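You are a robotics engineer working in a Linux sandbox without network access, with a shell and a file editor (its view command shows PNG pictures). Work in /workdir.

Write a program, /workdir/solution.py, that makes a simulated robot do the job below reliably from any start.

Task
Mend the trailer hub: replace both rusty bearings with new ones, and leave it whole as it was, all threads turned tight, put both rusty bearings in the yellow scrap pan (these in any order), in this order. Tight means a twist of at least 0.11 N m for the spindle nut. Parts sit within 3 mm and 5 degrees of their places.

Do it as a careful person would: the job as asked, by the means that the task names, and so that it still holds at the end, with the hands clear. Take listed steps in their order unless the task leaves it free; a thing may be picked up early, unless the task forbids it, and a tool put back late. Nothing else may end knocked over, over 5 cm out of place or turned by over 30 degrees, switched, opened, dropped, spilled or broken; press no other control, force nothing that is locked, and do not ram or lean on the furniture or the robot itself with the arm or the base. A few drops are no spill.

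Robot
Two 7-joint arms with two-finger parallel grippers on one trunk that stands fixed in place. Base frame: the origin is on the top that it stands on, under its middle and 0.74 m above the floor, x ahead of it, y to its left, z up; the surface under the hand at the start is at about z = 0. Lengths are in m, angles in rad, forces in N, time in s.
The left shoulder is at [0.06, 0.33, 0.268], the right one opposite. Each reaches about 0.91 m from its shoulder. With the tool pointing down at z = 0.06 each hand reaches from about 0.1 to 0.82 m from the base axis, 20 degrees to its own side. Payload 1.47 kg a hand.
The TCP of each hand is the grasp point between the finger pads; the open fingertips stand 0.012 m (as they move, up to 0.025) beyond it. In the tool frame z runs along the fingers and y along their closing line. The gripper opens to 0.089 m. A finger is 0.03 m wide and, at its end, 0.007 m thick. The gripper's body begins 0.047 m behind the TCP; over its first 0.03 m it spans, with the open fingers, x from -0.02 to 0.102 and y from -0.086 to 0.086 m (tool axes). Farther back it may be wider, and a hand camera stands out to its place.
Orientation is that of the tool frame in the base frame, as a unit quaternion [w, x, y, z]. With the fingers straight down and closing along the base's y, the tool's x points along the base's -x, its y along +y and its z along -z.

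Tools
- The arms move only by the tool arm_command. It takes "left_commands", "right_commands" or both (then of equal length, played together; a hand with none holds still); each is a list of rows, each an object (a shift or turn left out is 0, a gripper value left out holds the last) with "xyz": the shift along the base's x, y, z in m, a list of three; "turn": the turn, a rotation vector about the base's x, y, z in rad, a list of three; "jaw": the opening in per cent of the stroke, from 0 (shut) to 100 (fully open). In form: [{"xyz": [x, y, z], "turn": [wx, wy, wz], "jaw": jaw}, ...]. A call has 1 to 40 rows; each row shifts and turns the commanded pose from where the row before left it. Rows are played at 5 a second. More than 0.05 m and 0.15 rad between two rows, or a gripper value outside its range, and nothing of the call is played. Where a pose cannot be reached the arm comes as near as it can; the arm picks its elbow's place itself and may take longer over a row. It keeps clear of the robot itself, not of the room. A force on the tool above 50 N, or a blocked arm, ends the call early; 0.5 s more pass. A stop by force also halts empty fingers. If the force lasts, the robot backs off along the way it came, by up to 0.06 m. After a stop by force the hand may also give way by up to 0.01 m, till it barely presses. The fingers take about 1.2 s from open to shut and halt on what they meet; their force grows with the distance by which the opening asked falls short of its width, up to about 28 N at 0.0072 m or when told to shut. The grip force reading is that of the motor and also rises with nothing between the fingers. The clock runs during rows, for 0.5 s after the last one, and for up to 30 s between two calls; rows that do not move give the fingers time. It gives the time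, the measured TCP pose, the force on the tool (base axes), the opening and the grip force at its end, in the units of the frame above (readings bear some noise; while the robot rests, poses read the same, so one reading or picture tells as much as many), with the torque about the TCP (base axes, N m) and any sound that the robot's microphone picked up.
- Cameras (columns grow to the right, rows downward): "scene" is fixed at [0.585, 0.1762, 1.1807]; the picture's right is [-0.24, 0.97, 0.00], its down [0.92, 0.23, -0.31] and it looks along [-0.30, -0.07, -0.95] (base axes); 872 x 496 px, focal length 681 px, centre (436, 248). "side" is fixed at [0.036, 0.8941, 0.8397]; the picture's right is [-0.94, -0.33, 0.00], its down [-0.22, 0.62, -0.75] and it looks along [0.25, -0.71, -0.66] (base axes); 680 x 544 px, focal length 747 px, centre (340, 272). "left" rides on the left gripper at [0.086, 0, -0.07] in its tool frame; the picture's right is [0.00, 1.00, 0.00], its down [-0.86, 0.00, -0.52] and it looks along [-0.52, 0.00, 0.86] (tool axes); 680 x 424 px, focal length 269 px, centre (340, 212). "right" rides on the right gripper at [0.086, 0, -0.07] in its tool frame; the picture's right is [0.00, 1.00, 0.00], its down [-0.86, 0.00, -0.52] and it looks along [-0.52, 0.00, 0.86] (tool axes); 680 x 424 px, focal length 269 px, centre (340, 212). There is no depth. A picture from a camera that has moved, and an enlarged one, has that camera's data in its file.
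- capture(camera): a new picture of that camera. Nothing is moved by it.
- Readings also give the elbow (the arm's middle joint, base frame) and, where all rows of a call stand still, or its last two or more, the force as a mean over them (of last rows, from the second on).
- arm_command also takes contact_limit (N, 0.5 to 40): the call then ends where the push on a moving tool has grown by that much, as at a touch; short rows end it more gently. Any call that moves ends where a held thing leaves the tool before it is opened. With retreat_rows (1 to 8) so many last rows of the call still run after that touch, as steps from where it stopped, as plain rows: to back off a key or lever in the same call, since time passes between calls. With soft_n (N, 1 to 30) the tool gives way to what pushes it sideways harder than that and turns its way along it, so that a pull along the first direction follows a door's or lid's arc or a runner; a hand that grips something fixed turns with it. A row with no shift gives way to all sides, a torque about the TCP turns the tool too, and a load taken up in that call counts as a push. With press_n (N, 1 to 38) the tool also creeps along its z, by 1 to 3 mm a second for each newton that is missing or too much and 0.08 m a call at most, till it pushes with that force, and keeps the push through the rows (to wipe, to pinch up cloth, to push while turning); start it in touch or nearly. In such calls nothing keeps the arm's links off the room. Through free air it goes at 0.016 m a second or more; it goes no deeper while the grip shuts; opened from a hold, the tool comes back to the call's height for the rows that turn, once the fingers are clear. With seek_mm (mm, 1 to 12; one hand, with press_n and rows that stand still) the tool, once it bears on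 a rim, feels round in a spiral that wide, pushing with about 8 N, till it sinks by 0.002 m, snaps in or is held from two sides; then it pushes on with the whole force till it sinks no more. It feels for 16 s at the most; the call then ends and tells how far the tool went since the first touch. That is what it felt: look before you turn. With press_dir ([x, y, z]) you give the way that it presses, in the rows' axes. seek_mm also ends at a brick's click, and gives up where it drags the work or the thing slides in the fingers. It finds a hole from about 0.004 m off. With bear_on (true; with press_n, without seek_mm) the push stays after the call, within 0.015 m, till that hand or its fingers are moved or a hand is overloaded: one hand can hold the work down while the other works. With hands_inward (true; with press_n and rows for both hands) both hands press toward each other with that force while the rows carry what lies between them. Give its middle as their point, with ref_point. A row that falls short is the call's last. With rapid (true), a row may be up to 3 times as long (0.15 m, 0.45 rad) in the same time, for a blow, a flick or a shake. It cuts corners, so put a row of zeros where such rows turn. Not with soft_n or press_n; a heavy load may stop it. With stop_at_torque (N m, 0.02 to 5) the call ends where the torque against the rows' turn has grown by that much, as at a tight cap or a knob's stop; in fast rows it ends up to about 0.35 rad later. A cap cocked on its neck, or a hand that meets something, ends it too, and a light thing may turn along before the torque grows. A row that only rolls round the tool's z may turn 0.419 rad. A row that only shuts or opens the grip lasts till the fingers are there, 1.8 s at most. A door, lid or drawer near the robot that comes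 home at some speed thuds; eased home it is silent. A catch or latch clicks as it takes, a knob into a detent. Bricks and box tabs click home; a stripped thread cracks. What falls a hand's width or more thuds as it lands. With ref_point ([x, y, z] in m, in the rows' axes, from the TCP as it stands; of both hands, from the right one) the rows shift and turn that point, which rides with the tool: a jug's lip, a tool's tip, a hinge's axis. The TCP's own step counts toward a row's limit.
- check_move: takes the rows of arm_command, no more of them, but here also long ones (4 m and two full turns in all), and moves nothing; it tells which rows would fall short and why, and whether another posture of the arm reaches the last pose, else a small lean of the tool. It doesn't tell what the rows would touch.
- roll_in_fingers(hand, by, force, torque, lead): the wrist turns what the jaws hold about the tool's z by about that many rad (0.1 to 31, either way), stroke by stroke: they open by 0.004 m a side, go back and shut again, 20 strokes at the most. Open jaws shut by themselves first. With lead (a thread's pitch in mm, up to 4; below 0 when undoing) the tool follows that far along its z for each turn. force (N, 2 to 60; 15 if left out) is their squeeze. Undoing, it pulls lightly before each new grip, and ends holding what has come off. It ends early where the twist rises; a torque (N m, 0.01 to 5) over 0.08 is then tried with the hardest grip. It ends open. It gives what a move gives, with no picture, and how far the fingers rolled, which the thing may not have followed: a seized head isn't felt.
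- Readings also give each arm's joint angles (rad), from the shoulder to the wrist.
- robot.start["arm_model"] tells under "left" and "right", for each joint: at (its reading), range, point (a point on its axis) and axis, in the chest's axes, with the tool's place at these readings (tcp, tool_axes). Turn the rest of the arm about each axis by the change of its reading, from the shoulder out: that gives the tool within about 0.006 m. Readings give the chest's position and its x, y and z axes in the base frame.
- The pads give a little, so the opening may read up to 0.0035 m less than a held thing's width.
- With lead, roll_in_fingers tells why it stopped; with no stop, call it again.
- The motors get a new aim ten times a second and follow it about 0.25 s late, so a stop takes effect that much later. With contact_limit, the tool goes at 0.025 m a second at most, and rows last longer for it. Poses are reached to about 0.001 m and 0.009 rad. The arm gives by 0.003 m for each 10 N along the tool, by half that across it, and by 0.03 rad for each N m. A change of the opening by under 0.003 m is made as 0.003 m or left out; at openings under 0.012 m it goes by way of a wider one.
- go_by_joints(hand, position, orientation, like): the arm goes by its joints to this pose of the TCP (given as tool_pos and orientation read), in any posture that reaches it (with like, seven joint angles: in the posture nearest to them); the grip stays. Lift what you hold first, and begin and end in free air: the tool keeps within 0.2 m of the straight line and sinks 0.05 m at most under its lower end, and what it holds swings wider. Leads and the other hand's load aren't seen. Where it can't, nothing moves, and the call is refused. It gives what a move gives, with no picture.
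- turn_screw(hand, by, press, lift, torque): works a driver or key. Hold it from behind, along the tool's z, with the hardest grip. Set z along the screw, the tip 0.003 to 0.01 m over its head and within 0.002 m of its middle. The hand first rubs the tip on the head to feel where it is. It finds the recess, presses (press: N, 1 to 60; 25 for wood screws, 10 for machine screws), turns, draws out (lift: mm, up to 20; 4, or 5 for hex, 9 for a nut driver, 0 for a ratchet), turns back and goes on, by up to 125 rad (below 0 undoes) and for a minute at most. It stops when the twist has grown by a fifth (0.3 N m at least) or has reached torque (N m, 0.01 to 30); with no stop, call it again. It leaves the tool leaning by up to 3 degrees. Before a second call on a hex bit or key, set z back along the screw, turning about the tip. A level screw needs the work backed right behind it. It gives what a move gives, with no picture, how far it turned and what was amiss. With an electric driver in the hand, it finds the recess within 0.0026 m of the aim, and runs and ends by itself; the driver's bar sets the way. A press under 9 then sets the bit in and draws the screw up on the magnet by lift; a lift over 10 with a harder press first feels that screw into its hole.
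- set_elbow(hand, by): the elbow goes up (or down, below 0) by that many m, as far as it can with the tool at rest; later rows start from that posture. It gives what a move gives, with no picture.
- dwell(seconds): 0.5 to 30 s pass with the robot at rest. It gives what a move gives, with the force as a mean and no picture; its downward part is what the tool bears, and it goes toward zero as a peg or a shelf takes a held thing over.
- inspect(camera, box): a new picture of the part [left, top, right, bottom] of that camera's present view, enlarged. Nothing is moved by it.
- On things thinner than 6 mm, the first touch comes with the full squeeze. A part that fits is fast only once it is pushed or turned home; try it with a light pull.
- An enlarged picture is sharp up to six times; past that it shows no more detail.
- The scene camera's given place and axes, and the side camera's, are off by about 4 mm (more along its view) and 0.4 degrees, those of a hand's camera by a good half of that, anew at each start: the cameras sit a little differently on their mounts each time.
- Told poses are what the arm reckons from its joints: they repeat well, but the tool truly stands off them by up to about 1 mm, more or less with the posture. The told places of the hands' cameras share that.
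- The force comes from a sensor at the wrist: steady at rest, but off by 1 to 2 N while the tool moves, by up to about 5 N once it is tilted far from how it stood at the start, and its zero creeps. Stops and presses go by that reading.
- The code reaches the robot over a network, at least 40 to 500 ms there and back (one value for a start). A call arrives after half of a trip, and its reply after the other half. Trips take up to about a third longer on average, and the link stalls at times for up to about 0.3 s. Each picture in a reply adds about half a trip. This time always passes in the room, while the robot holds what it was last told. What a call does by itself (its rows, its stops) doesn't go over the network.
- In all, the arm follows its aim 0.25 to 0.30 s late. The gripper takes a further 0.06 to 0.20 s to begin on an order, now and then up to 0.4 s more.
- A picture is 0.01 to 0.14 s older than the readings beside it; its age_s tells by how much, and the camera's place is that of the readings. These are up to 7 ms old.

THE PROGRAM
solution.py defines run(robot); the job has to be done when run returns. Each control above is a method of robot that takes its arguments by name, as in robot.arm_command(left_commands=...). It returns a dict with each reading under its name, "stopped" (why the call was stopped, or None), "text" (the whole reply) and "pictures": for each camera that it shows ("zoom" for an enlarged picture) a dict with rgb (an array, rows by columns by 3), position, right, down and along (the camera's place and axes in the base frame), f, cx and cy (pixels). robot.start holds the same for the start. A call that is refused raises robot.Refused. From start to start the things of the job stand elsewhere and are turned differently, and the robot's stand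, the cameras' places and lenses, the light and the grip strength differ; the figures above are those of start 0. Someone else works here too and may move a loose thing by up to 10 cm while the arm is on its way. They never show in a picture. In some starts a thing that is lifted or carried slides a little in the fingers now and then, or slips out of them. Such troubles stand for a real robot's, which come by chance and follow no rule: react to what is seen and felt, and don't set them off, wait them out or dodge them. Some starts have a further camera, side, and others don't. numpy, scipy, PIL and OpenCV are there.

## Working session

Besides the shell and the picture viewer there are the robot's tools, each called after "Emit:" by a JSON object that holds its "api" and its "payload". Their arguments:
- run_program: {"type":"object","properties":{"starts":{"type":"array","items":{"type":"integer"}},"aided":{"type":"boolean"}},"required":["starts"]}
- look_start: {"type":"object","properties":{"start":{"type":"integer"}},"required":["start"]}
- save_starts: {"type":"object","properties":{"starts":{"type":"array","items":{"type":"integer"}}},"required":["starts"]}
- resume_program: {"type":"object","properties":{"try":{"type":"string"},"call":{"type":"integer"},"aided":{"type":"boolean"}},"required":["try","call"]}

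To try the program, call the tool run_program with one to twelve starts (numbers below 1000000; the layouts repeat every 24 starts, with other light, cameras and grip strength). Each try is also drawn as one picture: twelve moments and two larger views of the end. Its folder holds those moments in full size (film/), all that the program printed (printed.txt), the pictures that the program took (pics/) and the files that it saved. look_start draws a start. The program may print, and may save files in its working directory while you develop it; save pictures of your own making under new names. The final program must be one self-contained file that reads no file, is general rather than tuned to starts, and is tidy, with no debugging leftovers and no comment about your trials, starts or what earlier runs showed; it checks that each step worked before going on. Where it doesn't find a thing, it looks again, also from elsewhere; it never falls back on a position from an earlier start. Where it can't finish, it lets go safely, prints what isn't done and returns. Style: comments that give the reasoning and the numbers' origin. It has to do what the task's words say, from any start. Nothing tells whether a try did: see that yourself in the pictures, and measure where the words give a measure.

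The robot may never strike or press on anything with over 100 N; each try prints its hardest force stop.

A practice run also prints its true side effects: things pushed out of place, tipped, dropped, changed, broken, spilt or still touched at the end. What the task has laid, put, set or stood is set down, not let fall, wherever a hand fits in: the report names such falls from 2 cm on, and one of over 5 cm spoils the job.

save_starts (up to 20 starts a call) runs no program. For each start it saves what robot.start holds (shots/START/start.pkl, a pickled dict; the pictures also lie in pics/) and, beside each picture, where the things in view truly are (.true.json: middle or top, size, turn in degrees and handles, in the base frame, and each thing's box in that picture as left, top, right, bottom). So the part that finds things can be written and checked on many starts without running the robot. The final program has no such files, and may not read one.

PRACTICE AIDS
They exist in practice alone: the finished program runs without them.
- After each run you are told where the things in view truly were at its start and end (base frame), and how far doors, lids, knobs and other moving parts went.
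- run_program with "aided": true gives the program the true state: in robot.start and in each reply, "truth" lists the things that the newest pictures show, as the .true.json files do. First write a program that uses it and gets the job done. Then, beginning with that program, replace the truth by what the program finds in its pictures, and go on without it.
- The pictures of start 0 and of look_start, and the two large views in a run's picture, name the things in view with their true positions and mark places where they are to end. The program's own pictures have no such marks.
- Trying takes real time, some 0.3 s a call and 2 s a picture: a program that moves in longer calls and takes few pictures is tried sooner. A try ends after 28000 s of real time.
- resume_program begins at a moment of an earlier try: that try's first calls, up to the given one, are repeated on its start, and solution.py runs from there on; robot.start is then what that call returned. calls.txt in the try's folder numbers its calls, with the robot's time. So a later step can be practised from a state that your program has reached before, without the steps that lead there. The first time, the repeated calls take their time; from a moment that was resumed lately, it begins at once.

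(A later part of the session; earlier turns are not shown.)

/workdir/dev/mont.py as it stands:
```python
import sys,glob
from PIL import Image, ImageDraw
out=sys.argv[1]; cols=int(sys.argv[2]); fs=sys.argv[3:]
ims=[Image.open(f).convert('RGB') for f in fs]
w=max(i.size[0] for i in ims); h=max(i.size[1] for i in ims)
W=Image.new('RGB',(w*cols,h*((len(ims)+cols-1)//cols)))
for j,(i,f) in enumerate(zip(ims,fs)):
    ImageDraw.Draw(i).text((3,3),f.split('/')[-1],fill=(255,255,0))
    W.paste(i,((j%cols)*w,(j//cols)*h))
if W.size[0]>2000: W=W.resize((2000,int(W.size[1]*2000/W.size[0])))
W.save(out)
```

```bash
cd /workdir; cat dev/p4_arm.py; cat dev/dbg.py; cat dev/mk.sh dev/pp.sh; cat dev/tools.py
```

```text
# ---------------------------------------------------------------- one arm

class Trouble(Exception):
    """A step failed in a way that a new look and another try may mend."""


class Slipped(Trouble):
    """The part has left the fingers."""


def heading(tool):
    """The yaw, as tool_axes takes it, of a tool that may lean."""
    x = swing(tool.axis, -UP) @ tool.R[:, 0]
    return float(np.arctan2(-x[1], -x[0]))


def rows_through(poses, step, turn_step=0.14):
    """Rows for arm_command that lead through the poses, none longer than the steps."""
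    rows = []
    for a, b in zip(poses, poses[1:]):
        shift, by = b.p - a.p, turn_of(b.R @ a.R.T)
        n = int(max(np.linalg.norm(shift) / step, np.linalg.norm(by) / turn_step)) + 1
        rows += [{"xyz": (shift / n).tolist(), "turn": (by / n).tolist()}] * n
    return rows


class Arm:
    STROKE = 0.089
    GIVE = np.array([0.15, 0.15, 0.3]) * MM   # per newton, in the tool's axes, as the robot's data state

    def __init__(self, robot, name):
        self.robot, self.name = robot, name
        self.foot = np.add(robot.start["arm_model"][name]["point"][0], robot.start["chest position"])[:2]
        self.read(robot.start)
        self.mount = Mount(2.5 * MM, 0.005)
        self.first_view = View(robot.capture(camera=name)["pictures"][name], self.mount, self.pose, self.width)
        self.held = None    # the part in the fingers
        self.hold = None    # its pose in the tool's frame

    def read(self, reply):
        w, x, y, z = reply[self.name + "_orientation"]
        self.pose = Pose(reply[self.name + "_tool_pos"], Rotation.from_quat([x, y, z, w]).as_matrix())
        self.force = np.array(reply[self.name + "_wrist_force"])
        self.torque = np.array(reply[self.name + "_torque"])
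        self.width = reply[self.name + "_grip_width"]

    def play(self, rows, **options):
        """Play rows, and tell whether a force or torque stopped them."""
        for first in range(0, len(rows), 40):
            reply = self.robot.arm_command(**{self.name + "_commands": rows[first:first + 40]}, **options)
            self.read(reply)
            trace(self, reply, rows, options)
            if self.held and ("left the tool" in reply["text"] or self.width < 0.8 * self.held.width):
                raise Slipped(f"the {self.held.name} left the fingers")
            if reply["stopped"]:
                return True
            if "out of reach" in reply["text"]:
                self.shortfall = reply["text"]
        return False

    def set_jaws(self, width):
        self.play([{"jaw": float(np.clip(100 * width / self.STROKE, 0, 100))}])

    def rest(self):
        """Stand still for the mean of a few force readings."""
        self.play([{"xyz": [0, 0, 0]}] * 3)
        return self.force

    def shift(self, by, step=10 * MM, **options):
        return self.play(rows_through([self.pose, self.pose.moved(by)], step), **options)

    def settle(self, goal):
        """Take up what a move in free air has left between the tool and its goal.

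        Every move overshoots by some 0.3 mm, so a small remainder is only halved.
        """
        for _ in range(3):
            miss, by = goal.p - self.pose.p, turn_of(goal.R @ self.pose.R.T)
            if np.linalg.norm(miss) < 0.5 * MM and np.linalg.norm(by) < 0.012:
                return
            share = 0.5 if np.linalg.norm(miss) < 1.2 * MM else 0.9
            if self.play(rows_through([self.pose, self.pose.moved(share * miss, share * by)], 10 * MM), contact_limit=10):
                break
        if np.linalg.norm(goal.p - self.pose.p) > 2 * MM or np.linalg.norm(goal.R - self.pose.R) > 0.04:
            raise Trouble(f"the {self.name} hand does not get to its place")

    def bearing_of(self, tool):
        """The direction from the arm's foot to its wrist, 0.2 m behind the TCP."""
        x, y = (tool.p - 0.2 * tool.axis)[:2] - self.foot
        return np.arctan2(y, x)

    def winding(self, tool):
        """About what the last joint reads: 0 with the camera facing away from the arm's foot, its stops near pi."""
        return wrap(heading(tool) - self.bearing_of(tool) - np.pi)

    def path(self, start, goal):
        """Poses along a line that stays off the arm's own foot, rolling the way that keeps the wrist off its stops."""
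        roll = self.winding(goal) - self.winding(start) + wrap(self.bearing_of(goal) - self.bearing_of(start))
        nearest = min(0.2, *[np.linalg.norm(end.p[:2] - self.foot) for end in (start, goal)])
        count = int(max(np.linalg.norm(goal.p - start.p) / 0.02, abs(roll) / 0.12,
                        np.linalg.norm(goal.axis - start.axis) / 0.1)) + 2
        poses = []
        for t in np.linspace(0, 1, count):
            p = start.p + t * (goal.p - start.p)
            p[:2] = self.foot + unit(p[:2] - self.foot) * max(np.linalg.norm(p[:2] - self.foot), nearest)
            axis = unit(start.axis + t * (goal.axis - start.axis))
            poses.append(Pose(p, swing(-UP, axis) @ tool_axes(heading(start) + t * roll)))
        return poses

    def can_follow(self, poses):
        """Ask the robot whether it reaches a way through the poses, thinned out to what one call takes."""
        poses = [self.pose] + [poses[i] for i in np.unique(np.linspace(0, len(poses) - 1, 39).round().astype(int))]
        rows = rows_through(poses, np.inf, np.inf)
        return "fall short" not in self.robot.check_move(**{self.name + "_commands": rows})["text"]

    def look(self, point=None, size=np.inf):
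        """A picture from the hand's camera, enlarged to show so many metres around a point."""
        first = self.first_view
        if point is not None:
            point = first.tool.to_world(self.pose.to_local(point))
            reply = self.robot.inspect(camera=self.name, box=first.box_around(point, size))
        else:
            reply = self.robot.capture(camera=self.name)
        return View(reply["pictures"][self.name if point is None else "zoom"], self.mount, self.pose, self.width)


import pickle, time as _time
np.set_printoptions(precision=4, suppress=True, linewidth=200)
CALLS=[0]
def trace(arm, reply, rows, options):
    extra=[l[:150] for l in reply['text'].split('\n') if not l.startswith(('left_','right_','time','chest','left joints','right joints'))]
    d=np.sum([r.get('xyz',[0,0,0]) for r in rows],0)*1000; w=np.sum([r.get('turn',[0,0,0]) for r in rows],0)
    print(f"   t{reply['time']:.0f} {arm.name[0]} n{len(rows)} d{np.round(d,1)} w{np.round(w,2)} {rows[0].get('jaw','')} {options or ''} -> {np.round(arm.pose.p*1000,1)} hd{heading(arm.pose):.2f} F{arm.force} T{arm.torque} w{arm.width*1000:.1f} j7 {reply[arm.name+'_joint angles'][6]:.2f}", extra or '')
def truth(robot, names='', cam='scene'):
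    r=robot.capture(camera=cam); T=r.get('truth',[]); T=T['things'] if isinstance(T,dict) else T
    for t in T:
        if any(k in t['name'] for k in names.split()): print('      TRUTH',t['name'],t.get('centre'),'yaw',t.get('yaw'),'tilt',t.get('tilt'))
    return T
#!/bin/bash
# usage: mk.sh piece...
cd /workdir/dev; cat p1_geom.py p2_vision.py p3_parts.py p4_arm.py "$@" > ../solution.py
#!/bin/bash
cut -c1-260 $1/printed.txt | sed 's/stopped in row \([0-9]*\) ([a-z ]*): the \([a-z]*\).*/STOP\1 \2/; s/w\[[- 0.]*\]//; s/hd[-0-9.]* //; s/ j7 [-0-9.]*//; s/  */ /g; s/d\[0 0 0\]//'
import json,glob,sys,pickle
from PIL import Image
np.set_printoptions(precision=4, suppress=True, linewidth=170)
def loadpic(f):
    d=json.load(open(f[:-4]+'.json')); d['rgb']=np.array(Image.open(f).convert('RGB')); return d
def draw(view,bodies,others=(),gamma=0.7,scale=1,colour=(0,255,0)):
    im=(255*(view.rgb/255.)**gamma).astype('u1')
    im=cv2.resize(im,None,fx=scale,fy=scale,interpolation=cv2.INTER_CUBIC)
    for sh,po in bodies:
        e=seen_edges(view,sh,po,list(others)+[b for b in bodies if b[0] is not sh])
        for u,v in (view.project(po.to_world(e[:,:3]))+.5)*scale-.5:
            cv2.circle(im,(int(u*16),int(v*16)),10,colour,-1,cv2.LINE_AA,4)
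    return im
def sheet(ims,cols,f='pics/z.png',maxw=2000):
    h=max(i.shape[0] for i in ims); w=max(i.shape[1] for i in ims)
    W=np.zeros((h*((len(ims)+cols-1)//cols),w*cols,3),'u1')
    for j,i in enumerate(ims): W[(j//cols)*h:(j//cols)*h+i.shape[0],(j%cols)*w:(j%cols)*w+i.shape[1]]=i
    if W.shape[1]>maxw: W=cv2.resize(W,None,fx=maxw/W.shape[1],fy=maxw/W.shape[1],interpolation=cv2.INTER_AREA)
    cv2.imwrite(f,W[...,::-1])
```

```bash
cd /workdir; cat dev/e11.py; echo ------; cat dev/e12.py; echo -----; cat dev/e13.py
```

```text
class P:
    def __init__(s,name,shape,width,seat,depth): s.name,s.shape,s.width,s.seat,s.depth=name,shape,width*MM,seat*MM,depth*MM
def grip_on(part,pose,yaw,lean=0):
    t=tip_reach(part.width); R=tool_axes(yaw,lean); x=-11*MM if lean else 0
    low=(15*MM+x)*abs(np.sin(lean))
    ref=pose.p+pose.axis*(part.shape.foot+part.depth+low)
    return Pose(ref-R@[x,0,t],R)
class X:
    def __init__(s,robot):
        s.robot=robot; s.L,s.R=Arm(robot,'left'),Arm(robot,'right')
        s.stack=[P('inner',BEARING,41,76,2),P('spacer',SPACER,32,102,14),P('hub',HUB,58.7,100,25),P('outer',BEARING,41,128,10.5),P('washer',WASHER,36,140,1.7),P('nut',NUT,30,151,2.5),P('cap',CAP,58.7,144,15)]
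        s.parts={p.name:p for p in s.stack}
    def go(s,goal,exact=True,a=None,over=None):
        a=a or s.L
        if over:
            hi=lambda p:Pose([*p.p[:2],max(over,p.p[2])],p.R)
            path=[a.pose]+a.path(hi(a.pose),hi(goal))+[goal]
        else: path=a.path(a.pose,goal)
        a.play(rows_through(path,0.025)+[{"xyz":[0,0,0]}])
        if exact: a.settle(goal)
    def group(s): return Group([(SPINDLE,Pose())]+[(p.shape,Pose([0,0,p.seat],turn(UP*getattr(p,'yaw',0)))) for p in s.stack])
    def survey(s,calibrate=False,yaws=(-np.pi*1.5,-np.pi,-np.pi/2),tag=''):
        vs=[]
        for yaw in yaws:
            s.go(Pose(s.H.p*[1,1,0]+[0,0,.215 if calibrate else .2],tool_axes(yaw)),False,over=.2)
            vs.append(s.L.look(s.H.p+[0,0,.135],.11 if calibrate else .085))
        s.H=fit(vs,s.group(),s.H,np.array([.005,.005,.0003,1e-4,1e-4,.1]),windows=(4,2.5,1.5,.8,.4,.2) if calibrate else (1.5,.8,.4,.2),calibrate=calibrate)
        print('SPINDLE',tag,[p.name for p in s.stack],s.H.p*1000,s.H.yaw,match(vs,s.group(),s.H),s.L.mount.error*1000)
    def grab(s,p,pose,yaw,lean=0,over=.2):
        L=s.L; g=grip_on(p,pose,yaw,lean); L.set_jaws(p.width+.015)
        s.go(g.raised(.02),over=over); L.shift(g.p-L.pose.p,3*MM,contact_limit=6); L.rest()
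        L.set_jaws(0); L.rest(); L.held=p; L.hold=L.pose.inverse()@pose
    def inhand(s):
        L=s.L; p=L.held; po=L.pose@L.hold
        v=L.look(po.p,2.6*p.shape.radius)
        q=fit([v],p.shape,po,np.array([.002,.002,.002,.05,.05,.05 if p.name in('hub','nut') else 1e-5]))
        h=L.pose.inverse()@q
        print('INHAND',p.name,(h.p-L.hold.p)*1000,turn_of(h.R@L.hold.R.T),match([v],p.shape,q))
        return h
    def release(s,p):
        L=s.L; p.pose=L.pose@L.hold; L.held=None; L.set_jaws(p.width+.015); L.rest()
    def park(s,p,xy,over):
        L=s.L
        goal=Pose([*xy,.017-p.shape.foot+.008],(L.pose@L.hold).R)@L.hold.inverse()
        s.go(goal,False,over=over); L.shift(-.014*UP,1*MM,contact_limit=2.5); L.rest()
        s.release(p); print('PARKED',p.name,p.pose.p*1000); L.shift(.07*UP)
        s.find(p,True)
    def find(s,p,many=False):
        L=s.L; vs=[]
        for yaw in ((-np.pi*1.5,-np.pi*1.25,-np.pi*.9) if many else (-np.pi*1.25,)):
            s.go(Pose(p.pose.p+[0,0,.06+p.shape.top],tool_axes(yaw)),False,over=.11)
            vs.append(L.look(p.pose.p,3*p.shape.radius))
        q=fit(vs,p.shape,p.pose,np.array([.003,.003,.001,.003,.003,.05 if p.name in('hub','nut') else 1e-5]))
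        print('FOUND',p.name,q.p*1000,(q.p-p.pose.p)*1000,match(vs,p.shape,q)); p.pose=q
def run(robot):
    x=X(robot); L=x.L; Y=-np.pi
    x.go(Pose([.42,-.5,.36],tool_axes(-np.pi)),False,x.R)
    T=truth(robot,'cap stand'); x.H=Pose(np.array([t for t in T if 'cap' in t['name']][0]['centre'])*[1,1,0])
    x.go(Pose(x.H.p+[0,0,.33],tool_axes(-np.pi)),False)
    x.survey(True)
    H=x.H.p
    p=x.stack.pop(); x.grab(p,x.H.raised(p.seat),Y)
    for i in range(6): L.shift(1.5*MM*UP,.5*MM); L.rest()
    L.shift(.04*UP,4*MM); x.inhand(); x.park(p,(.34,.10),.21)
    x.survey()
    p=x.stack.pop(); pose=x.H.raised(p.seat)
    y0=-np.pi*4/3
    x.grab(p,pose,y0)
    for k in range(10):
        z0=L.pose.p[2]
        L.play([{'xyz':[0,0,.8*MM]}]+[{'xyz':[0,0,MM/16],'turn':[0,0,np.pi/16]}]*16,stop_at_torque=.5); L.rest()
        if k>=6:
            L.shift(1*MM*UP,.5*MM); f=L.rest()
            if f[2]>-2: break
        L.held=None; L.set_jaws(.045); pose=pose.raised(MM); x.go(grip_on(p,pose,y0)); L.rest(); L.set_jaws(0); L.rest(); L.held=p
    L.shift(.015*UP,2*MM); x.inhand(); x.go(Pose(L.pose.p,tool_axes(Y))); x.park(p,(.27,.12),.2)
    for xy,up,over in (((.2,.12),.03,.2),((.2,.05),.045,.2),((.3,-.01),.095,.22),((.2,-.02),.08,.2)):
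        x.survey()
        p=x.stack.pop(); x.grab(p,x.H.raised(p.seat),Y)
        L.shift(5*MM*UP,1*MM); L.rest(); L.shift(up*UP,5*MM); x.inhand(); x.park(p,xy,over)
    x.survey()
    p=x.stack.pop(); x.grab(p,x.H.raised(p.seat),-np.pi*1.5,.78,over=.2)
    L.shift(5*MM*UP,1*MM); L.rest(); L.shift(.1*UP,5*MM); x.inhand(); x.park(p,(.25,-.17),.2)
    x.survey()
    truth(robot,'bear hub nut washer spacer cap stand')
    print('STATE',{k:(v.pose.p.tolist(),v.pose.R.tolist()) for k,v in x.parts.items()},x.H.p.tolist(),L.mount.error.tolist())
------


class P:
    def __init__(s,name,shape,width,seat,depth): s.name,s.shape,s.width,s.seat,s.depth=name,shape,width*MM,seat*MM,depth*MM
def grip_on(part,pose,yaw,lean=0):
    t=tip_reach(part.width); R=tool_axes(yaw,lean); x=-11*MM if lean else 0
    low=(15*MM+x)*abs(np.sin(lean))
    ref=pose.p+pose.axis*(part.shape.foot+part.depth+low)
    return Pose(ref-R@[x,0,t],R)
class X:
    def __init__(s,robot):
        s.robot=robot; s.L,s.R=Arm(robot,'left'),Arm(robot,'right')
        s.stack=[P('inner',BEARING,41,76,2),P('spacer',SPACER,32,102,14),P('hub',HUB,58.7,100,25),P('outer',BEARING,41,128,10.5),P('washer',WASHER,36,140,1.7),P('nut',NUT,30,151,2.5),P('cap',CAP,58.7,144,15)]
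        s.parts={p.name:p for p in s.stack}
    def go(s,goal,exact=True,a=None,over=None):
        a=a or s.L
        if over:
            hi=lambda p:Pose([*p.p[:2],max(over,p.p[2])],p.R)
            path=[a.pose]+a.path(hi(a.pose),hi(goal))+[goal]
        else: path=a.path(a.pose,goal)
        a.play(rows_through(path,0.025)+[{"xyz":[0,0,0]}])
        if exact: a.settle(goal)
    def group(s): return Group([(SPINDLE,Pose())]+[(p.shape,Pose([0,0,p.seat],turn(UP*getattr(p,'yaw',0)))) for p in s.stack])
    def survey(s,calibrate=False,yaws=(-np.pi*1.5,-np.pi,-np.pi/2),tag=''):
        vs=[]
        for yaw in yaws:
            s.go(Pose(s.H.p*[1,1,0]+[0,0,.215 if calibrate else .2],tool_axes(yaw)),False,over=.2)
            vs.append(s.L.look(s.H.p+[0,0,.135],.11 if calibrate else .085))
        s.H=fit(vs,s.group(),s.H,np.array([.005,.005,.0003,1e-4,1e-4,.1]),windows=(4,2.5,1.5,.8,.4,.2) if calibrate else (1.5,.8,.4,.2),calibrate=calibrate)
        print('SPINDLE',tag,[p.name for p in s.stack],s.H.p*1000,s.H.yaw,match(vs,s.group(),s.H),s.L.mount.error*1000)
    def grab(s,p,pose,yaw,lean=0,over=.2):
        L=s.L; g=grip_on(p,pose,yaw,lean); L.set_jaws(p.width+.015)
        s.go(g.raised(.02),over=over); L.shift(g.p-L.pose.p,3*MM,contact_limit=6); L.rest()
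        L.set_jaws(0); L.rest(); L.held=p; L.hold=L.pose.inverse()@pose
    def inhand(s):
        L=s.L; p=L.held; po=L.pose@L.hold
        v=L.look(po.p,2.6*p.shape.radius)
        y=L.pose.R[:,1]; ax=np.column_stack([unit(np.cross(y,po.axis)),y,po.axis]); sp=.05 if p.name in('hub','nut') else 0
        sh=square_grid(.004,.0005)@L.pose.R.T
        po=po.moved(sh[np.argmax(scan(v,p.shape,po,sh,.3*MM))])
        q=fit([v],p.shape,po,[.002,.002,.002,0,0,sp],axes=ax,windows=(.8,.4,.2))
        q2=fit([v],p.shape,q,[.002,.002,.002,0,.03,sp],axes=ax,windows=(.4,.2))
        print('   free tilt',turn_of(q2.R@q.R.T)@ax,match([v],p.shape,q2),(q2.p-q.p)*1000)
        h=L.pose.inverse()@q
        print('INHAND',p.name,(h.p-L.hold.p)*1000,turn_of(h.R@L.hold.R.T),match([v],p.shape,q))
        return h
    def release(s,p):
        L=s.L; p.pose=L.pose@L.hold; L.held=None; L.set_jaws(p.width+.015); L.rest()
    def park(s,p,xy,over):
        L=s.L
        goal=Pose([*xy,.017-p.shape.foot+.008],(L.pose@L.hold).R)@L.hold.inverse()
        s.go(goal,False,over=over); L.shift(-.014*UP,1*MM,contact_limit=2.5); L.rest()
        s.release(p); print('PARKED',p.name,p.pose.p*1000); L.shift(.07*UP)
        s.find(p,True)
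    def find(s,p,many=False):
        L=s.L; vs=[]
        for yaw in ((-np.pi*1.5,-np.pi*1.25,-np.pi*.9) if many else (-np.pi*1.25,)):
            s.go(Pose(p.pose.p+[0,0,.06+p.shape.top],tool_axes(yaw)),False,over=.11)
            vs.append(L.look(p.pose.p,3*p.shape.radius))
        q=fit(vs,p.shape,p.pose,np.array([.003,.003,.001,.003,.003,.05 if p.name in('hub','nut') else 1e-5]))
        print('FOUND',p.name,q.p*1000,(q.p-p.pose.p)*1000,match(vs,p.shape,q)); p.pose=q
ST={'inner': ([0.25041869495025254, -0.16942142440962696, 0.023428413496886336], [[0.999827209606636, -0.018263926950399478, -0.003461199583707109], [0.01826791650728817, 0.999832495265413, 0.001124561167782598], [0.00344008091336985, -0.001187595759426043, 0.9999933777078832]]), 'spacer': ([0.19942622358037235, -0.019266196018363695, 0.03415346430393302], [[0.9998434281976463, -0.01760566815133754, -0.00177750919072117], [0.017610092679210973, 0.9998417923255077, 0.002504986057104404], [0.0017331260218806078, -0.0025358959485093217, 0.9999952827418392]]), 'hub': ([0.3002603194661887, -0.010123847754902961, 0.04381624105339127], [[0.9994700271442137, -0.03251727153497492, 0.0015138996882069918], [0.03251725879640378, 0.9994711735658593, 3.303410680437764e-05], [-0.001514173277054103, 1.6211268328768118e-05, 0.9999988535075839]]), 'outer': ([0.20098925384004981, 0.050202233879091056, 0.026065418465315564], [[0.9999789063044766, -0.005319713597292942, -0.0037266061433173336], [0.00532835124215985, 0.9999831320996713, 0.0023117502401885036], [0.0037142454341100657, -0.002331558143305595, 0.9999903840625073]]), 'washer': ([0.20024867829650522, 0.12095586429232726, 0.019950258582158716], [[0.9998666371987671, -0.015448064961272595, 0.005297650968325218], [0.015448653742855076, 0.9998806599612938, -7.023462223131277e-05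], [-0.005295933757446841, 0.00015206683100550526, 0.9999859648821662]]), 'nut': ([0.27200814850217364, 0.11941135689379918, 0.024169420328696622], [[0.4945270795856524, -0.8691620517363711, 0.0005434868060568549], [0.8691587456799069, 0.4945232367378834, -0.0031373769966126816], [0.002458122172990802, 0.0020238941943400302, 0.9999949307309881]]), 'cap': ([0.3390771954852264, 0.1004023113879036, 0.04191307573016225], [[0.9999912831490714, -0.004110824357804256, -0.000731265324277255], [0.004113930361664799, 0.9999823017025884, 0.004297890014197606], [0.0007135845111685314, -0.0043008609247510215, 0.9999904966510698]])}
def setup(robot):
    x=X(robot); L=x.L
    for k,(p,R) in ST.items(): x.parts[k].pose=Pose(p,R)
    L.mount.error=np.array([-3.72,.8,-3.56,3.5,-1.1,.5])*1e-3
    x.H=Pose([.2423,.2509,0])
    x.parts['inner'].pose=Pose([.208,-.092,.026]); x.parts['outer'].pose=Pose([.328,-.108,.026])
    return x
def locate(x,Y=-np.pi):
    L=x.L; x.go(Pose(x.H.p+[0,0,.2],tool_axes(Y)),False,over=.2)
    v=L.look(x.H.p+[0,0,.13],.085); G=x.group()
    q=fit([v],G,x.H,np.array([.003,.003,.0003,.003,.003,.1]))
    x.H=Pose(q.to_world([0,0,.14])*[1,1,0]); print('SPINDLE',[p.name for p in x.stack],x.H.p*1000,turn_of(q.R),match([v],G,q))
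def hover(x,p,yaw,lean):
    L=x.L
    goal=Pose(x.H.p+[0,0,.155+.012-p.shape.foot],(tool_axes(yaw,lean)@L.hold.R))
    x.go(goal@L.hold.inverse(),False,over=(goal@L.hold.inverse()).p[2])
    L.hold=x.inhand()
    v=L.look(x.H.p+[0,0,.135],.085); G=x.group(); o=[(p.shape,L.pose@L.hold)]
    q=fit([v],G,x.H,np.array([.001,.001,.0003,.003,.003,.1]),o)
    print('REFINE',(q.to_world([0,0,.14])-x.H.p)*1000,match([v],G,q,o))
    if lean: x.H=Pose(q.to_world([0,0,.14])*[1,1,0])
    po=L.pose@L.hold
    goal=Pose(x.H.p+[0,0,.155+.004-p.shape.foot],swing(po.axis,UP)@po.R)
    x.go(goal@L.hold.inverse())
def lower(x,p,seat):
    L=x.L; zero=L.rest().copy()
    for i in range(12):
        left=(L.pose@L.hold).p[2]-seat
        st=L.shift(-(left+3*MM)*UP,2*MM,contact_limit=4)
        for j in range(4):
            L.play([{'xyz':[0,0,-1*MM]}]+[{'xyz':[0,0,0]}]*3)
            push=L.force-zero; left=(L.pose@L.hold).p[2]-seat
            print('LOWER',p.name,round(left*1000,1),push,st)
            if push[2]>4 and left<1.2*MM: return True
            side=push*[1,1,0]
            if np.linalg.norm(side)>1: L.shift(side*.2*MM)
            if np.linalg.norm(push)<1 and left>2*MM: break
    return False
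def run(robot):
    x=setup(robot); L=x.L; x.stack=[]; Y=-np.pi
    locate(x)
    for k,yaw,lean in (('inner',-1.5*np.pi,.78),('spacer',Y,0),('hub',Y,0),('outer',Y,0),('washer',Y,0)):
        p=x.parts[k]; x.go(Pose(p.pose.p*[1,1,0]+[0,0,.2],tool_axes(Y)),False,over=.2); x.find(p)
        x.grab(p,p.pose,yaw,lean,over=.12); L.shift(.02*UP,3*MM)
        hover(x,p,yaw,lean)
        if not lower(x,p,p.seat): return
        x.release(p); L.shift((.1 if lean else .2-L.pose.p[2])*UP); x.stack.append(p)
        locate(x)
    truth(robot,'bear hub nut washer spacer cap stand')
-----


class P:
    def __init__(s,name,shape,width,seat,depth): s.name,s.shape,s.width,s.seat,s.depth=name,shape,width*MM,seat*MM,depth*MM
def grip_on(part,pose,yaw,lean=0):
    t=tip_reach(part.width); R=tool_axes(yaw,lean); x=-11*MM if lean else 0
    low=(15*MM+x)*abs(np.sin(lean))
    ref=pose.p+pose.axis*(part.shape.foot+part.depth+low)
    return Pose(ref-R@[x,0,t],R)
class X:
    def __init__(s,robot):
        s.robot=robot; s.L,s.R=Arm(robot,'left'),Arm(robot,'right')
        s.stack=[P('inner',BEARING,41,76,2),P('spacer',SPACER,32,102,14),P('hub',HUB,58.7,100,25),P('outer',BEARING,41,128,10.5),P('washer',WASHER,36,140,1.7),P('nut',NUT,30,151,2.5),P('cap',CAP,58.7,144,15)]
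        s.parts={p.name:p for p in s.stack}
    def go(s,goal,exact=True,a=None,over=None):
        a=a or s.L
        if over:
            hi=lambda p:Pose([*p.p[:2],max(over,p.p[2])],p.R)
            path=[a.pose]+a.path(hi(a.pose),hi(goal))+[goal]
        else: path=a.path(a.pose,goal)
        a.play(rows_through(path,0.025)+[{"xyz":[0,0,0]}])
        if exact: a.settle(goal)
    def group(s): return Group([(SPINDLE,Pose())]+[(p.shape,Pose([0,0,p.seat],turn(UP*getattr(p,'yaw',0)))) for p in s.stack])
    def survey(s,calibrate=False,yaws=(-np.pi*1.5,-np.pi,-np.pi/2),tag=''):
        vs=[]
        for yaw in yaws:
            s.go(Pose(s.H.p*[1,1,0]+[0,0,.215 if calibrate else .2],tool_axes(yaw)),False,over=.2)
            vs.append(s.L.look(s.H.p+[0,0,.135],.11 if calibrate else .085))
        s.H=fit(vs,s.group(),s.H,np.array([.005,.005,.0003,1e-4,1e-4,.1]),windows=(4,2.5,1.5,.8,.4,.2) if calibrate else (1.5,.8,.4,.2),calibrate=calibrate)
        print('SPINDLE',tag,[p.name for p in s.stack],s.H.p*1000,s.H.yaw,match(vs,s.group(),s.H),s.L.mount.error*1000)
    def grab(s,p,pose,yaw,lean=0,over=.2):
        L=s.L; g=grip_on(p,pose,yaw,lean); L.set_jaws(p.width+.015)
        s.go(g.raised(.02),over=over); L.shift(g.p-L.pose.p,3*MM,contact_limit=6); L.rest()
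        L.set_jaws(0); L.rest(); L.held=p; L.hold=L.pose.inverse()@pose
    def inhand(s):
        L=s.L; p=L.held; po=L.pose@L.hold
        v=L.look(po.p,2.6*p.shape.radius)
        y=L.pose.R[:,1]; ax=np.column_stack([unit(np.cross(y,po.axis)),y,po.axis]); sp=.05 if p.name in('hub','nut') else 0
        sh=square_grid(.004,.0005)@L.pose.R.T
        po=po.moved(sh[np.argmax(scan(v,p.shape,po,sh,.3*MM))])
        q=fit([v],p.shape,po,[.002,.002,.002,0,0,sp],axes=ax,windows=(.8,.4,.2))
        q2=fit([v],p.shape,q,[.002,.002,.002,0,.03,sp],axes=ax,windows=(.4,.2))
        print('   free tilt',turn_of(q2.R@q.R.T)@ax,match([v],p.shape,q2),(q2.p-q.p)*1000)
        h=L.pose.inverse()@q
        print('INHAND',p.name,(h.p-L.hold.p)*1000,turn_of(h.R@L.hold.R.T),match([v],p.shape,q))
        return h
    def release(s,p):
        L=s.L; p.pose=L.pose@L.hold; L.held=None; L.set_jaws(p.width+.015); L.rest()
    def park(s,p,xy,over):
        L=s.L
        goal=Pose([*xy,.017-p.shape.foot+.008],(L.pose@L.hold).R)@L.hold.inverse()
        s.go(goal,False,over=over); L.shift(-.014*UP,1*MM,contact_limit=2.5); L.rest()
        s.release(p); print('PARKED',p.name,p.pose.p*1000); L.shift(.07*UP)
        s.find(p,True)
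    def find(s,p,many=False):
        L=s.L; vs=[]
        for yaw in ((-np.pi*1.5,-np.pi*1.25,-np.pi*.9) if many else (-np.pi*1.25,)):
            s.go(Pose(p.pose.p+[0,0,.06+p.shape.top],tool_axes(yaw)),False,over=.11)
            vs.append(L.look(p.pose.p,3*p.shape.radius))
        q=fit(vs,p.shape,p.pose,np.array([.003,.003,.001,.003,.003,.05 if p.name in('hub','nut') else 1e-5]))
        print('FOUND',p.name,q.p*1000,(q.p-p.pose.p)*1000,match(vs,p.shape,q)); p.pose=q
ST={'inner': ([0.25041869495025254, -0.16942142440962696, 0.023428413496886336], [[0.999827209606636, -0.018263926950399478, -0.003461199583707109], [0.01826791650728817, 0.999832495265413, 0.001124561167782598], [0.00344008091336985, -0.001187595759426043, 0.9999933777078832]]), 'spacer': ([0.19942622358037235, -0.019266196018363695, 0.03415346430393302], [[0.9998434281976463, -0.01760566815133754, -0.00177750919072117], [0.017610092679210973, 0.9998417923255077, 0.002504986057104404], [0.0017331260218806078, -0.0025358959485093217, 0.9999952827418392]]), 'hub': ([0.3002603194661887, -0.010123847754902961, 0.04381624105339127], [[0.9994700271442137, -0.03251727153497492, 0.0015138996882069918], [0.03251725879640378, 0.9994711735658593, 3.303410680437764e-05], [-0.001514173277054103, 1.6211268328768118e-05, 0.9999988535075839]]), 'outer': ([0.20098925384004981, 0.050202233879091056, 0.026065418465315564], [[0.9999789063044766, -0.005319713597292942, -0.0037266061433173336], [0.00532835124215985, 0.9999831320996713, 0.0023117502401885036], [0.0037142454341100657, -0.002331558143305595, 0.9999903840625073]]), 'washer': ([0.20024867829650522, 0.12095586429232726, 0.019950258582158716], [[0.9998666371987671, -0.015448064961272595, 0.005297650968325218], [0.015448653742855076, 0.9998806599612938, -7.023462223131277e-05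], [-0.005295933757446841, 0.00015206683100550526, 0.9999859648821662]]), 'nut': ([0.27200814850217364, 0.11941135689379918, 0.024169420328696622], [[0.4945270795856524, -0.8691620517363711, 0.0005434868060568549], [0.8691587456799069, 0.4945232367378834, -0.0031373769966126816], [0.002458122172990802, 0.0020238941943400302, 0.9999949307309881]]), 'cap': ([0.3390771954852264, 0.1004023113879036, 0.04191307573016225], [[0.9999912831490714, -0.004110824357804256, -0.000731265324277255], [0.004113930361664799, 0.9999823017025884, 0.004297890014197606], [0.0007135845111685314, -0.0043008609247510215, 0.9999904966510698]])}
def setup(robot):
    x=X(robot); L=x.L
    for k,(p,R) in ST.items(): x.parts[k].pose=Pose(p,R)
    L.mount.error=np.array([-3.72,.8,-3.56,3.5,-1.1,.5])*1e-3
    x.H=Pose([.2423,.2509,0])
    x.parts['inner'].pose=Pose([.208,-.092,.026]); x.parts['outer'].pose=Pose([.328,-.108,.026])
    return x
def locate(x,Y=-np.pi):
    L=x.L; x.go(Pose(x.H.p+[0,0,.2],tool_axes(Y)),False,over=.2)
    v=L.look(x.H.p+[0,0,.13],.085); G=x.group()
    q=fit([v],G,x.H,np.array([.003,.003,.0003,.003,.003,.1]))
    x.H=Pose(q.to_world([0,0,.14])*[1,1,0]); print('SPINDLE',[p.name for p in x.stack],x.H.p*1000,turn_of(q.R),match([v],G,q))
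def hover(x,p,yaw,lean):
    L=x.L
    goal=Pose(x.H.p+[0,0,.155+.012-p.shape.foot],(tool_axes(yaw,lean)@L.hold.R))
    x.go(goal@L.hold.inverse(),False,over=(goal@L.hold.inverse()).p[2])
    L.hold=x.inhand()
    v=L.look(x.H.p+[0,0,.135],.085); G=x.group(); o=[(p.shape,L.pose@L.hold)]
    q=fit([v],G,x.H,np.array([.001,.001,.0003,.003,.003,.1]),o)
    print('REFINE',(q.to_world([0,0,.14])-x.H.p)*1000,match([v],G,q,o))
    if lean: x.H=Pose(q.to_world([0,0,.14])*[1,1,0])
    po=L.pose@L.hold
    goal=Pose(x.H.p+[0,0,.155+.004-p.shape.foot],swing(po.axis,UP)@po.R)
    x.go(goal@L.hold.inverse())
def lower(x,p,seat):
    L=x.L; zero=L.rest().copy()
    for i in range(12):
        left=(L.pose@L.hold).p[2]-seat
        st=L.shift(-(left+3*MM)*UP,2*MM,contact_limit=4)
        for j in range(4):
            L.play([{'xyz':[0,0,-1*MM]}]+[{'xyz':[0,0,0]}]*3)
            push=L.force-zero; left=(L.pose@L.hold).p[2]-seat
            print('LOWER',p.name,round(left*1000,1),push,st)
            if push[2]>4 and left<1.2*MM: return True
            side=push*[1,1,0]
            if np.linalg.norm(side)>1: L.shift(side*.2*MM)
            if np.linalg.norm(push)<1 and left>2*MM: break
    return False
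def run(robot):
    x=setup(robot); L=x.L; x.stack=x.stack[:5]; Y=-np.pi
    locate(x)
    p=x.parts['nut']; x.go(Pose(p.pose.p*[1,1,0]+[0,0,.2],tool_axes(Y)),False,over=.2); x.find(p)
    yaw=p.pose.yaw+np.pi/3*round((-np.pi-p.pose.yaw)/(np.pi/3)); print('yaw',yaw)
    x.grab(p,p.pose,yaw,over=.12); L.shift(.02*UP,3*MM)
    y0=-2*np.pi/3
    hover(x,p,y0,0)
    zero=L.rest().copy()
    L.shift(-.012*UP,1*MM,contact_limit=3); print('NUT z',(L.pose@L.hold).p*1000)
    A=2*np.pi/3
    for k in range(16):
        L.play([{'xyz':[0,0,-.8*MM]}]+[{'xyz':[0,0,0]}]*2)
        st=L.play([{'xyz':[0,0,-2*MM/3/14],'turn':[0,0,-A/14]}]*14+[{'xyz':[0,0,0]}]*3,stop_at_torque=.12)
        print('NUT',k,(L.pose@L.hold).p*1000,L.force-zero,L.torque,st,heading(L.pose))
        if st: break
        L.shift((L.force-zero)*[1,1,1]*.2*MM)
        L.held=None; L.set_jaws(.042)
        L.play([{'turn':[0,0,A/6]}]*6); L.set_jaws(0); L.held=p; L.rest()
    truth(robot,'nut stand')
    for k in range(4):
        L.play([{'turn':[0,0,-.1]}]+[{'xyz':[0,0,0]}]*3)
```

View /workdir/start0/pics/000_scene.png

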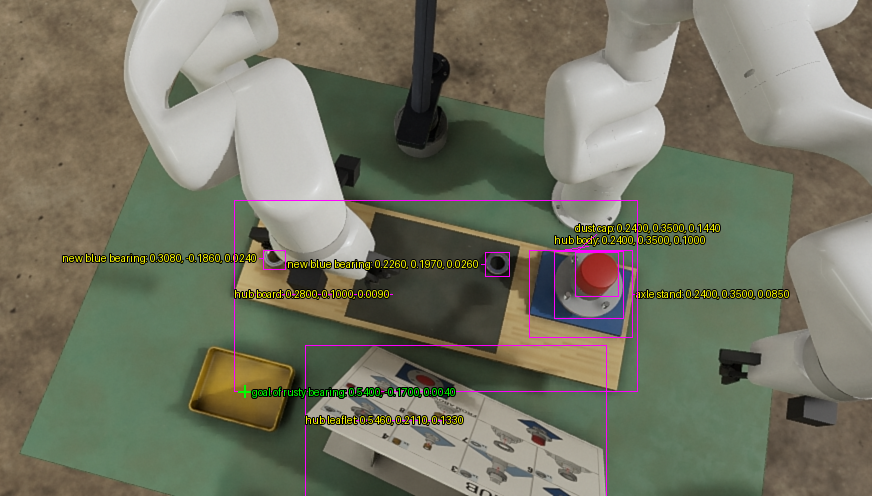

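```bash
cd /workdir; ls shots/0 shots/0/pics; cat shots/0/pics/*scene.true.json | head -c 5000; ls runs
```

```text
shots/0:
pics
start.pkl

shots/0/pics:
000_left.json
000_left.png
000_left.true.json
000_right.json
000_right.png
000_right.true.json
000_scene.json
000_scene.png
000_scene.true.json
000_side.json
000_side.png
000_side.true.json
{"time_s": 0.0, "things": [{"name": "new blue bearing", "centre": [0.226, 0.197, 0.026], "size": [0.041, 0.041, 0.018], "yaw": -138.0, "tilt": 0, "foot_top_z": [0.017, 0.035], "box": [485, 252, 509, 276]}, {"name": "new blue bearing", "centre": [0.308, -0.186, 0.024], "size": [0.041, 0.041, 0.018], "yaw": 92.0, "tilt": 0, "foot_top_z": [0.015, 0.033], "box": [263, 250, 285, 269]}, {"name": "hub body", "centre": [0.24, 0.35, 0.1], "size": [0.112, 0.112, 0.054], "yaw": -90.0, "tilt": 0, "foot_top_z": [0.073, 0.127], "box": [554, 251, 623, 318]}, {"name": "dust cap", "centre": [0.24, 0.35, 0.144], "size": [0.059, 0.059, 0.05], "yaw": -90.0, "tilt": 0, "foot_top_z": [0.119, 0.169], "box": [575, 252, 618, 296]}, {"name": "yellow scrap pan inside", "top": [0.54, -0.17, 0.004], "size": [0.14, 0.1], "yaw": -90.0}, {"name": "hub leaflet", "centre": [0.546, 0.211, 0.133], "size": [0.42, 0.193, 0.265], "yaw": -100.0, "tilt": 0, "foot_top_z": [0.0, 0.265], "box": [305, 345, 606, 496]}, {"name": "axle stand", "centre": [0.24, 0.35, 0.085], "size": [0.16, 0.12, 0.14], "yaw": -90.0, "tilt": 0, "foot_top_z": [0.015, 0.155], "box": [529, 250, 632, 337]}, {"name": "hub board", "centre": [0.28, 0.1, 0.009], "size": [0.68, 0.22, 0.017], "yaw": -90.0, "tilt": 0, "foot_top_z": [0.0, 0.017], "box": [234, 200, 637, 391]}]}003_start4
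004_start1
005_start1
006_start1
007_start1
008_start1
009_start1
010_start1
011_start0
012_start0
013_start0
014_start0
015_start4
016_start2
017_start0
017_start2
018_start2
019_start2
020_start2
021_start2
022_start2
```

```bash
cd /workdir; python3 - <<'E'
import pickle,numpy as np
np.set_printoptions(precision=3,suppress=True,linewidth=200)
for i in range(24):
    s=pickle.load(open(f'shots/{i}/start.pkl','rb'))
    c=s['pictures']['scene']
    print(i,np.array(c['position']),np.array(c['along']),round(c['f']),c['rgb'].shape[:2],'side' in s['pictures'],np.array(s['left_tool_pos']),np.array(s['right_tool_pos']),s['chest position'])
E
python3 dev/mont.py pics/z.png 4 $(for i in 1 2 3 4 5 6 7 8 9 10 11 12 13 14 15 16; do echo shots/$i/pics/000_scene.png; done)
```

```text
0 [0.585 0.176 1.181] [-0.301 -0.074 -0.951] 681 (496, 872) True [0.392 0.535 0.364] [0.392 0.002 0.396] [-0.0001, -0.0, 0.268]
1 [ 0.258 -0.168  1.183] [ 0.011  0.197 -0.98 ] 582 (496, 872) True [0.343 0.188 0.366] [ 0.375 -0.112  0.431] [0.0001, 0.0001, 0.2681]
2 [ 0.162 -0.131  1.532] [ 0.085  0.108 -0.991] 681 (496, 872) True [0.336 0.201 0.353] [ 0.384 -0.073  0.388] [0.0001, -0.0001, 0.2679]
3 [0.657 0.106 1.092] [-0.344 -0.006 -0.939] 681 (496, 872) True [0.346 0.389 0.349] [ 0.463 -0.001  0.366] [-0.0001, 0.0, 0.2682]
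4 [-0.045  0.022  1.119] [ 0.334 -0.005 -0.943] 648 (496, 872) True [0.36  0.29  0.349] [ 0.383 -0.086  0.448] [-0.0001, 0.0003, 0.2681]
5 [-0.101  0.113  1.134] [ 0.334 -0.041 -0.942] 681 (496, 872) True [0.324 0.22  0.432] [ 0.384 -0.075  0.384] [0.0001, 0.0, 0.2681]
6 [ 0.465 -0.16   1.536] [-0.111  0.149 -0.983] 581 (496, 872) True [0.345 0.186 0.432] [ 0.368 -0.133  0.428] [0.0, 0.0001, 0.2681]
7 [-0.026  0.085  1.128] [ 0.306 -0.077 -0.949] 548 (496, 872) True [0.307 0.243 0.45 ] [ 0.521 -0.087  0.366] [0.0002, 0.0, 0.2679]
8 [ 0.439 -0.125  1.172] [-0.159  0.153 -0.975] 421 (496, 872) True [0.31  0.239 0.437] [ 0.462 -0.016  0.388] [0.0, -0.0002, 0.268]
9 [ 0.343 -0.167  1.536] [-0.077  0.147 -0.986] 616 (496, 872) True [0.363 0.373 0.393] [0.391 0.029 0.381] [0.0001, 0.0001, 0.268]
10 [-0.069 -0.098  1.11 ] [ 0.353  0.15  -0.924] 681 (496, 872) True [0.334 0.204 0.377] [ 0.376 -0.108  0.371] [0.0, -0.0, 0.2681]
11 [ 0.231 -0.106  1.194] [ 0.041  0.154 -0.987] 680 (496, 872) True [0.398 0.237 0.406] [ 0.319 -0.026  0.408] [-0.0001, 0.0001, 0.2681]
12 [-0.047  0.067  1.126] [ 0.277 -0.035 -0.96 ] 681 (496, 872) True [0.347 0.305 0.355] [0.392 0.015 0.389] [-0.0001, -0.0, 0.2678]
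13 [ 0.309 -0.145  1.545] [-0.038  0.149 -0.988] 599 (496, 872) True [0.335 0.203 0.408] [ 0.373 -0.119  0.356] [0.0001, -0.0001, 0.2679]
14 [ 0.23  -0.188  1.194] [ 0.043  0.206 -0.978] 597 (496, 872) True [0.33  0.21  0.382] [ 0.381 -0.093  0.351] [-0.0, -0.0001, 0.2681]
15 [ 0.424 -0.011  1.198] [-0.134  0.082 -0.988] 446 (496, 872) True [0.291 0.263 0.438] [ 0.391 -0.031  0.429] [0.0, 0.0, 0.2679]
16 [ 0.25  -0.104  1.207] [ 0.018  0.156 -0.988] 601 (496, 872) True [0.385 0.33  0.418] [ 0.39  -0.039  0.428] [-0.0001, -0.0, 0.2681]
17 [-0.066 -0.021  1.133] [ 0.336  0.05  -0.941] 681 (496, 872) True [0.359 0.158 0.43 ] [ 0.363 -0.148  0.446] [0.0, -0.0001, 0.2679]
18 [-0.09  -0.005  1.149] [ 0.338  0.146 -0.93 ] 681 (496, 872) True [0.27  0.284 0.429] [0.318 0.041 0.388] [-0.0001, 0.0, 0.2681]
19 [-0.036  0.008  1.136] [ 0.313  0.006 -0.95 ] 653 (496, 872) True [0.396 0.241 0.441] [ 0.39  -0.033  0.453] [0.0003, -0.0002, 0.2679]
20 [ 0.007 -0.114  1.131] [ 0.269  0.176 -0.947] 681 (496, 872) True [0.344 0.187 0.364] [ 0.383 -0.078  0.402] [0.0, 0.0001, 0.268]
21 [-0.037 -0.079  1.121] [ 0.316  0.095 -0.944] 681 (496, 872) True [0.318 0.229 0.41 ] [ 0.371 -0.126  0.41 ] [-0.0001, 0.0, 0.2679]
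22 [-0.069  0.132  1.15 ] [ 0.255 -0.057 -0.965] 681 (496, 872) True [0.316 0.232 0.431] [ 0.319 -0.033  0.378] [-0.0, -0.0002, 0.268]
23 [0.015 0.012 1.163] [ 0.26   0.01  -0.966] 657 (496, 872) True [0.392 0.371 0.433] [ 0.39  -0.027  0.444] [-0.0, -0.0001, 0.2681]
```

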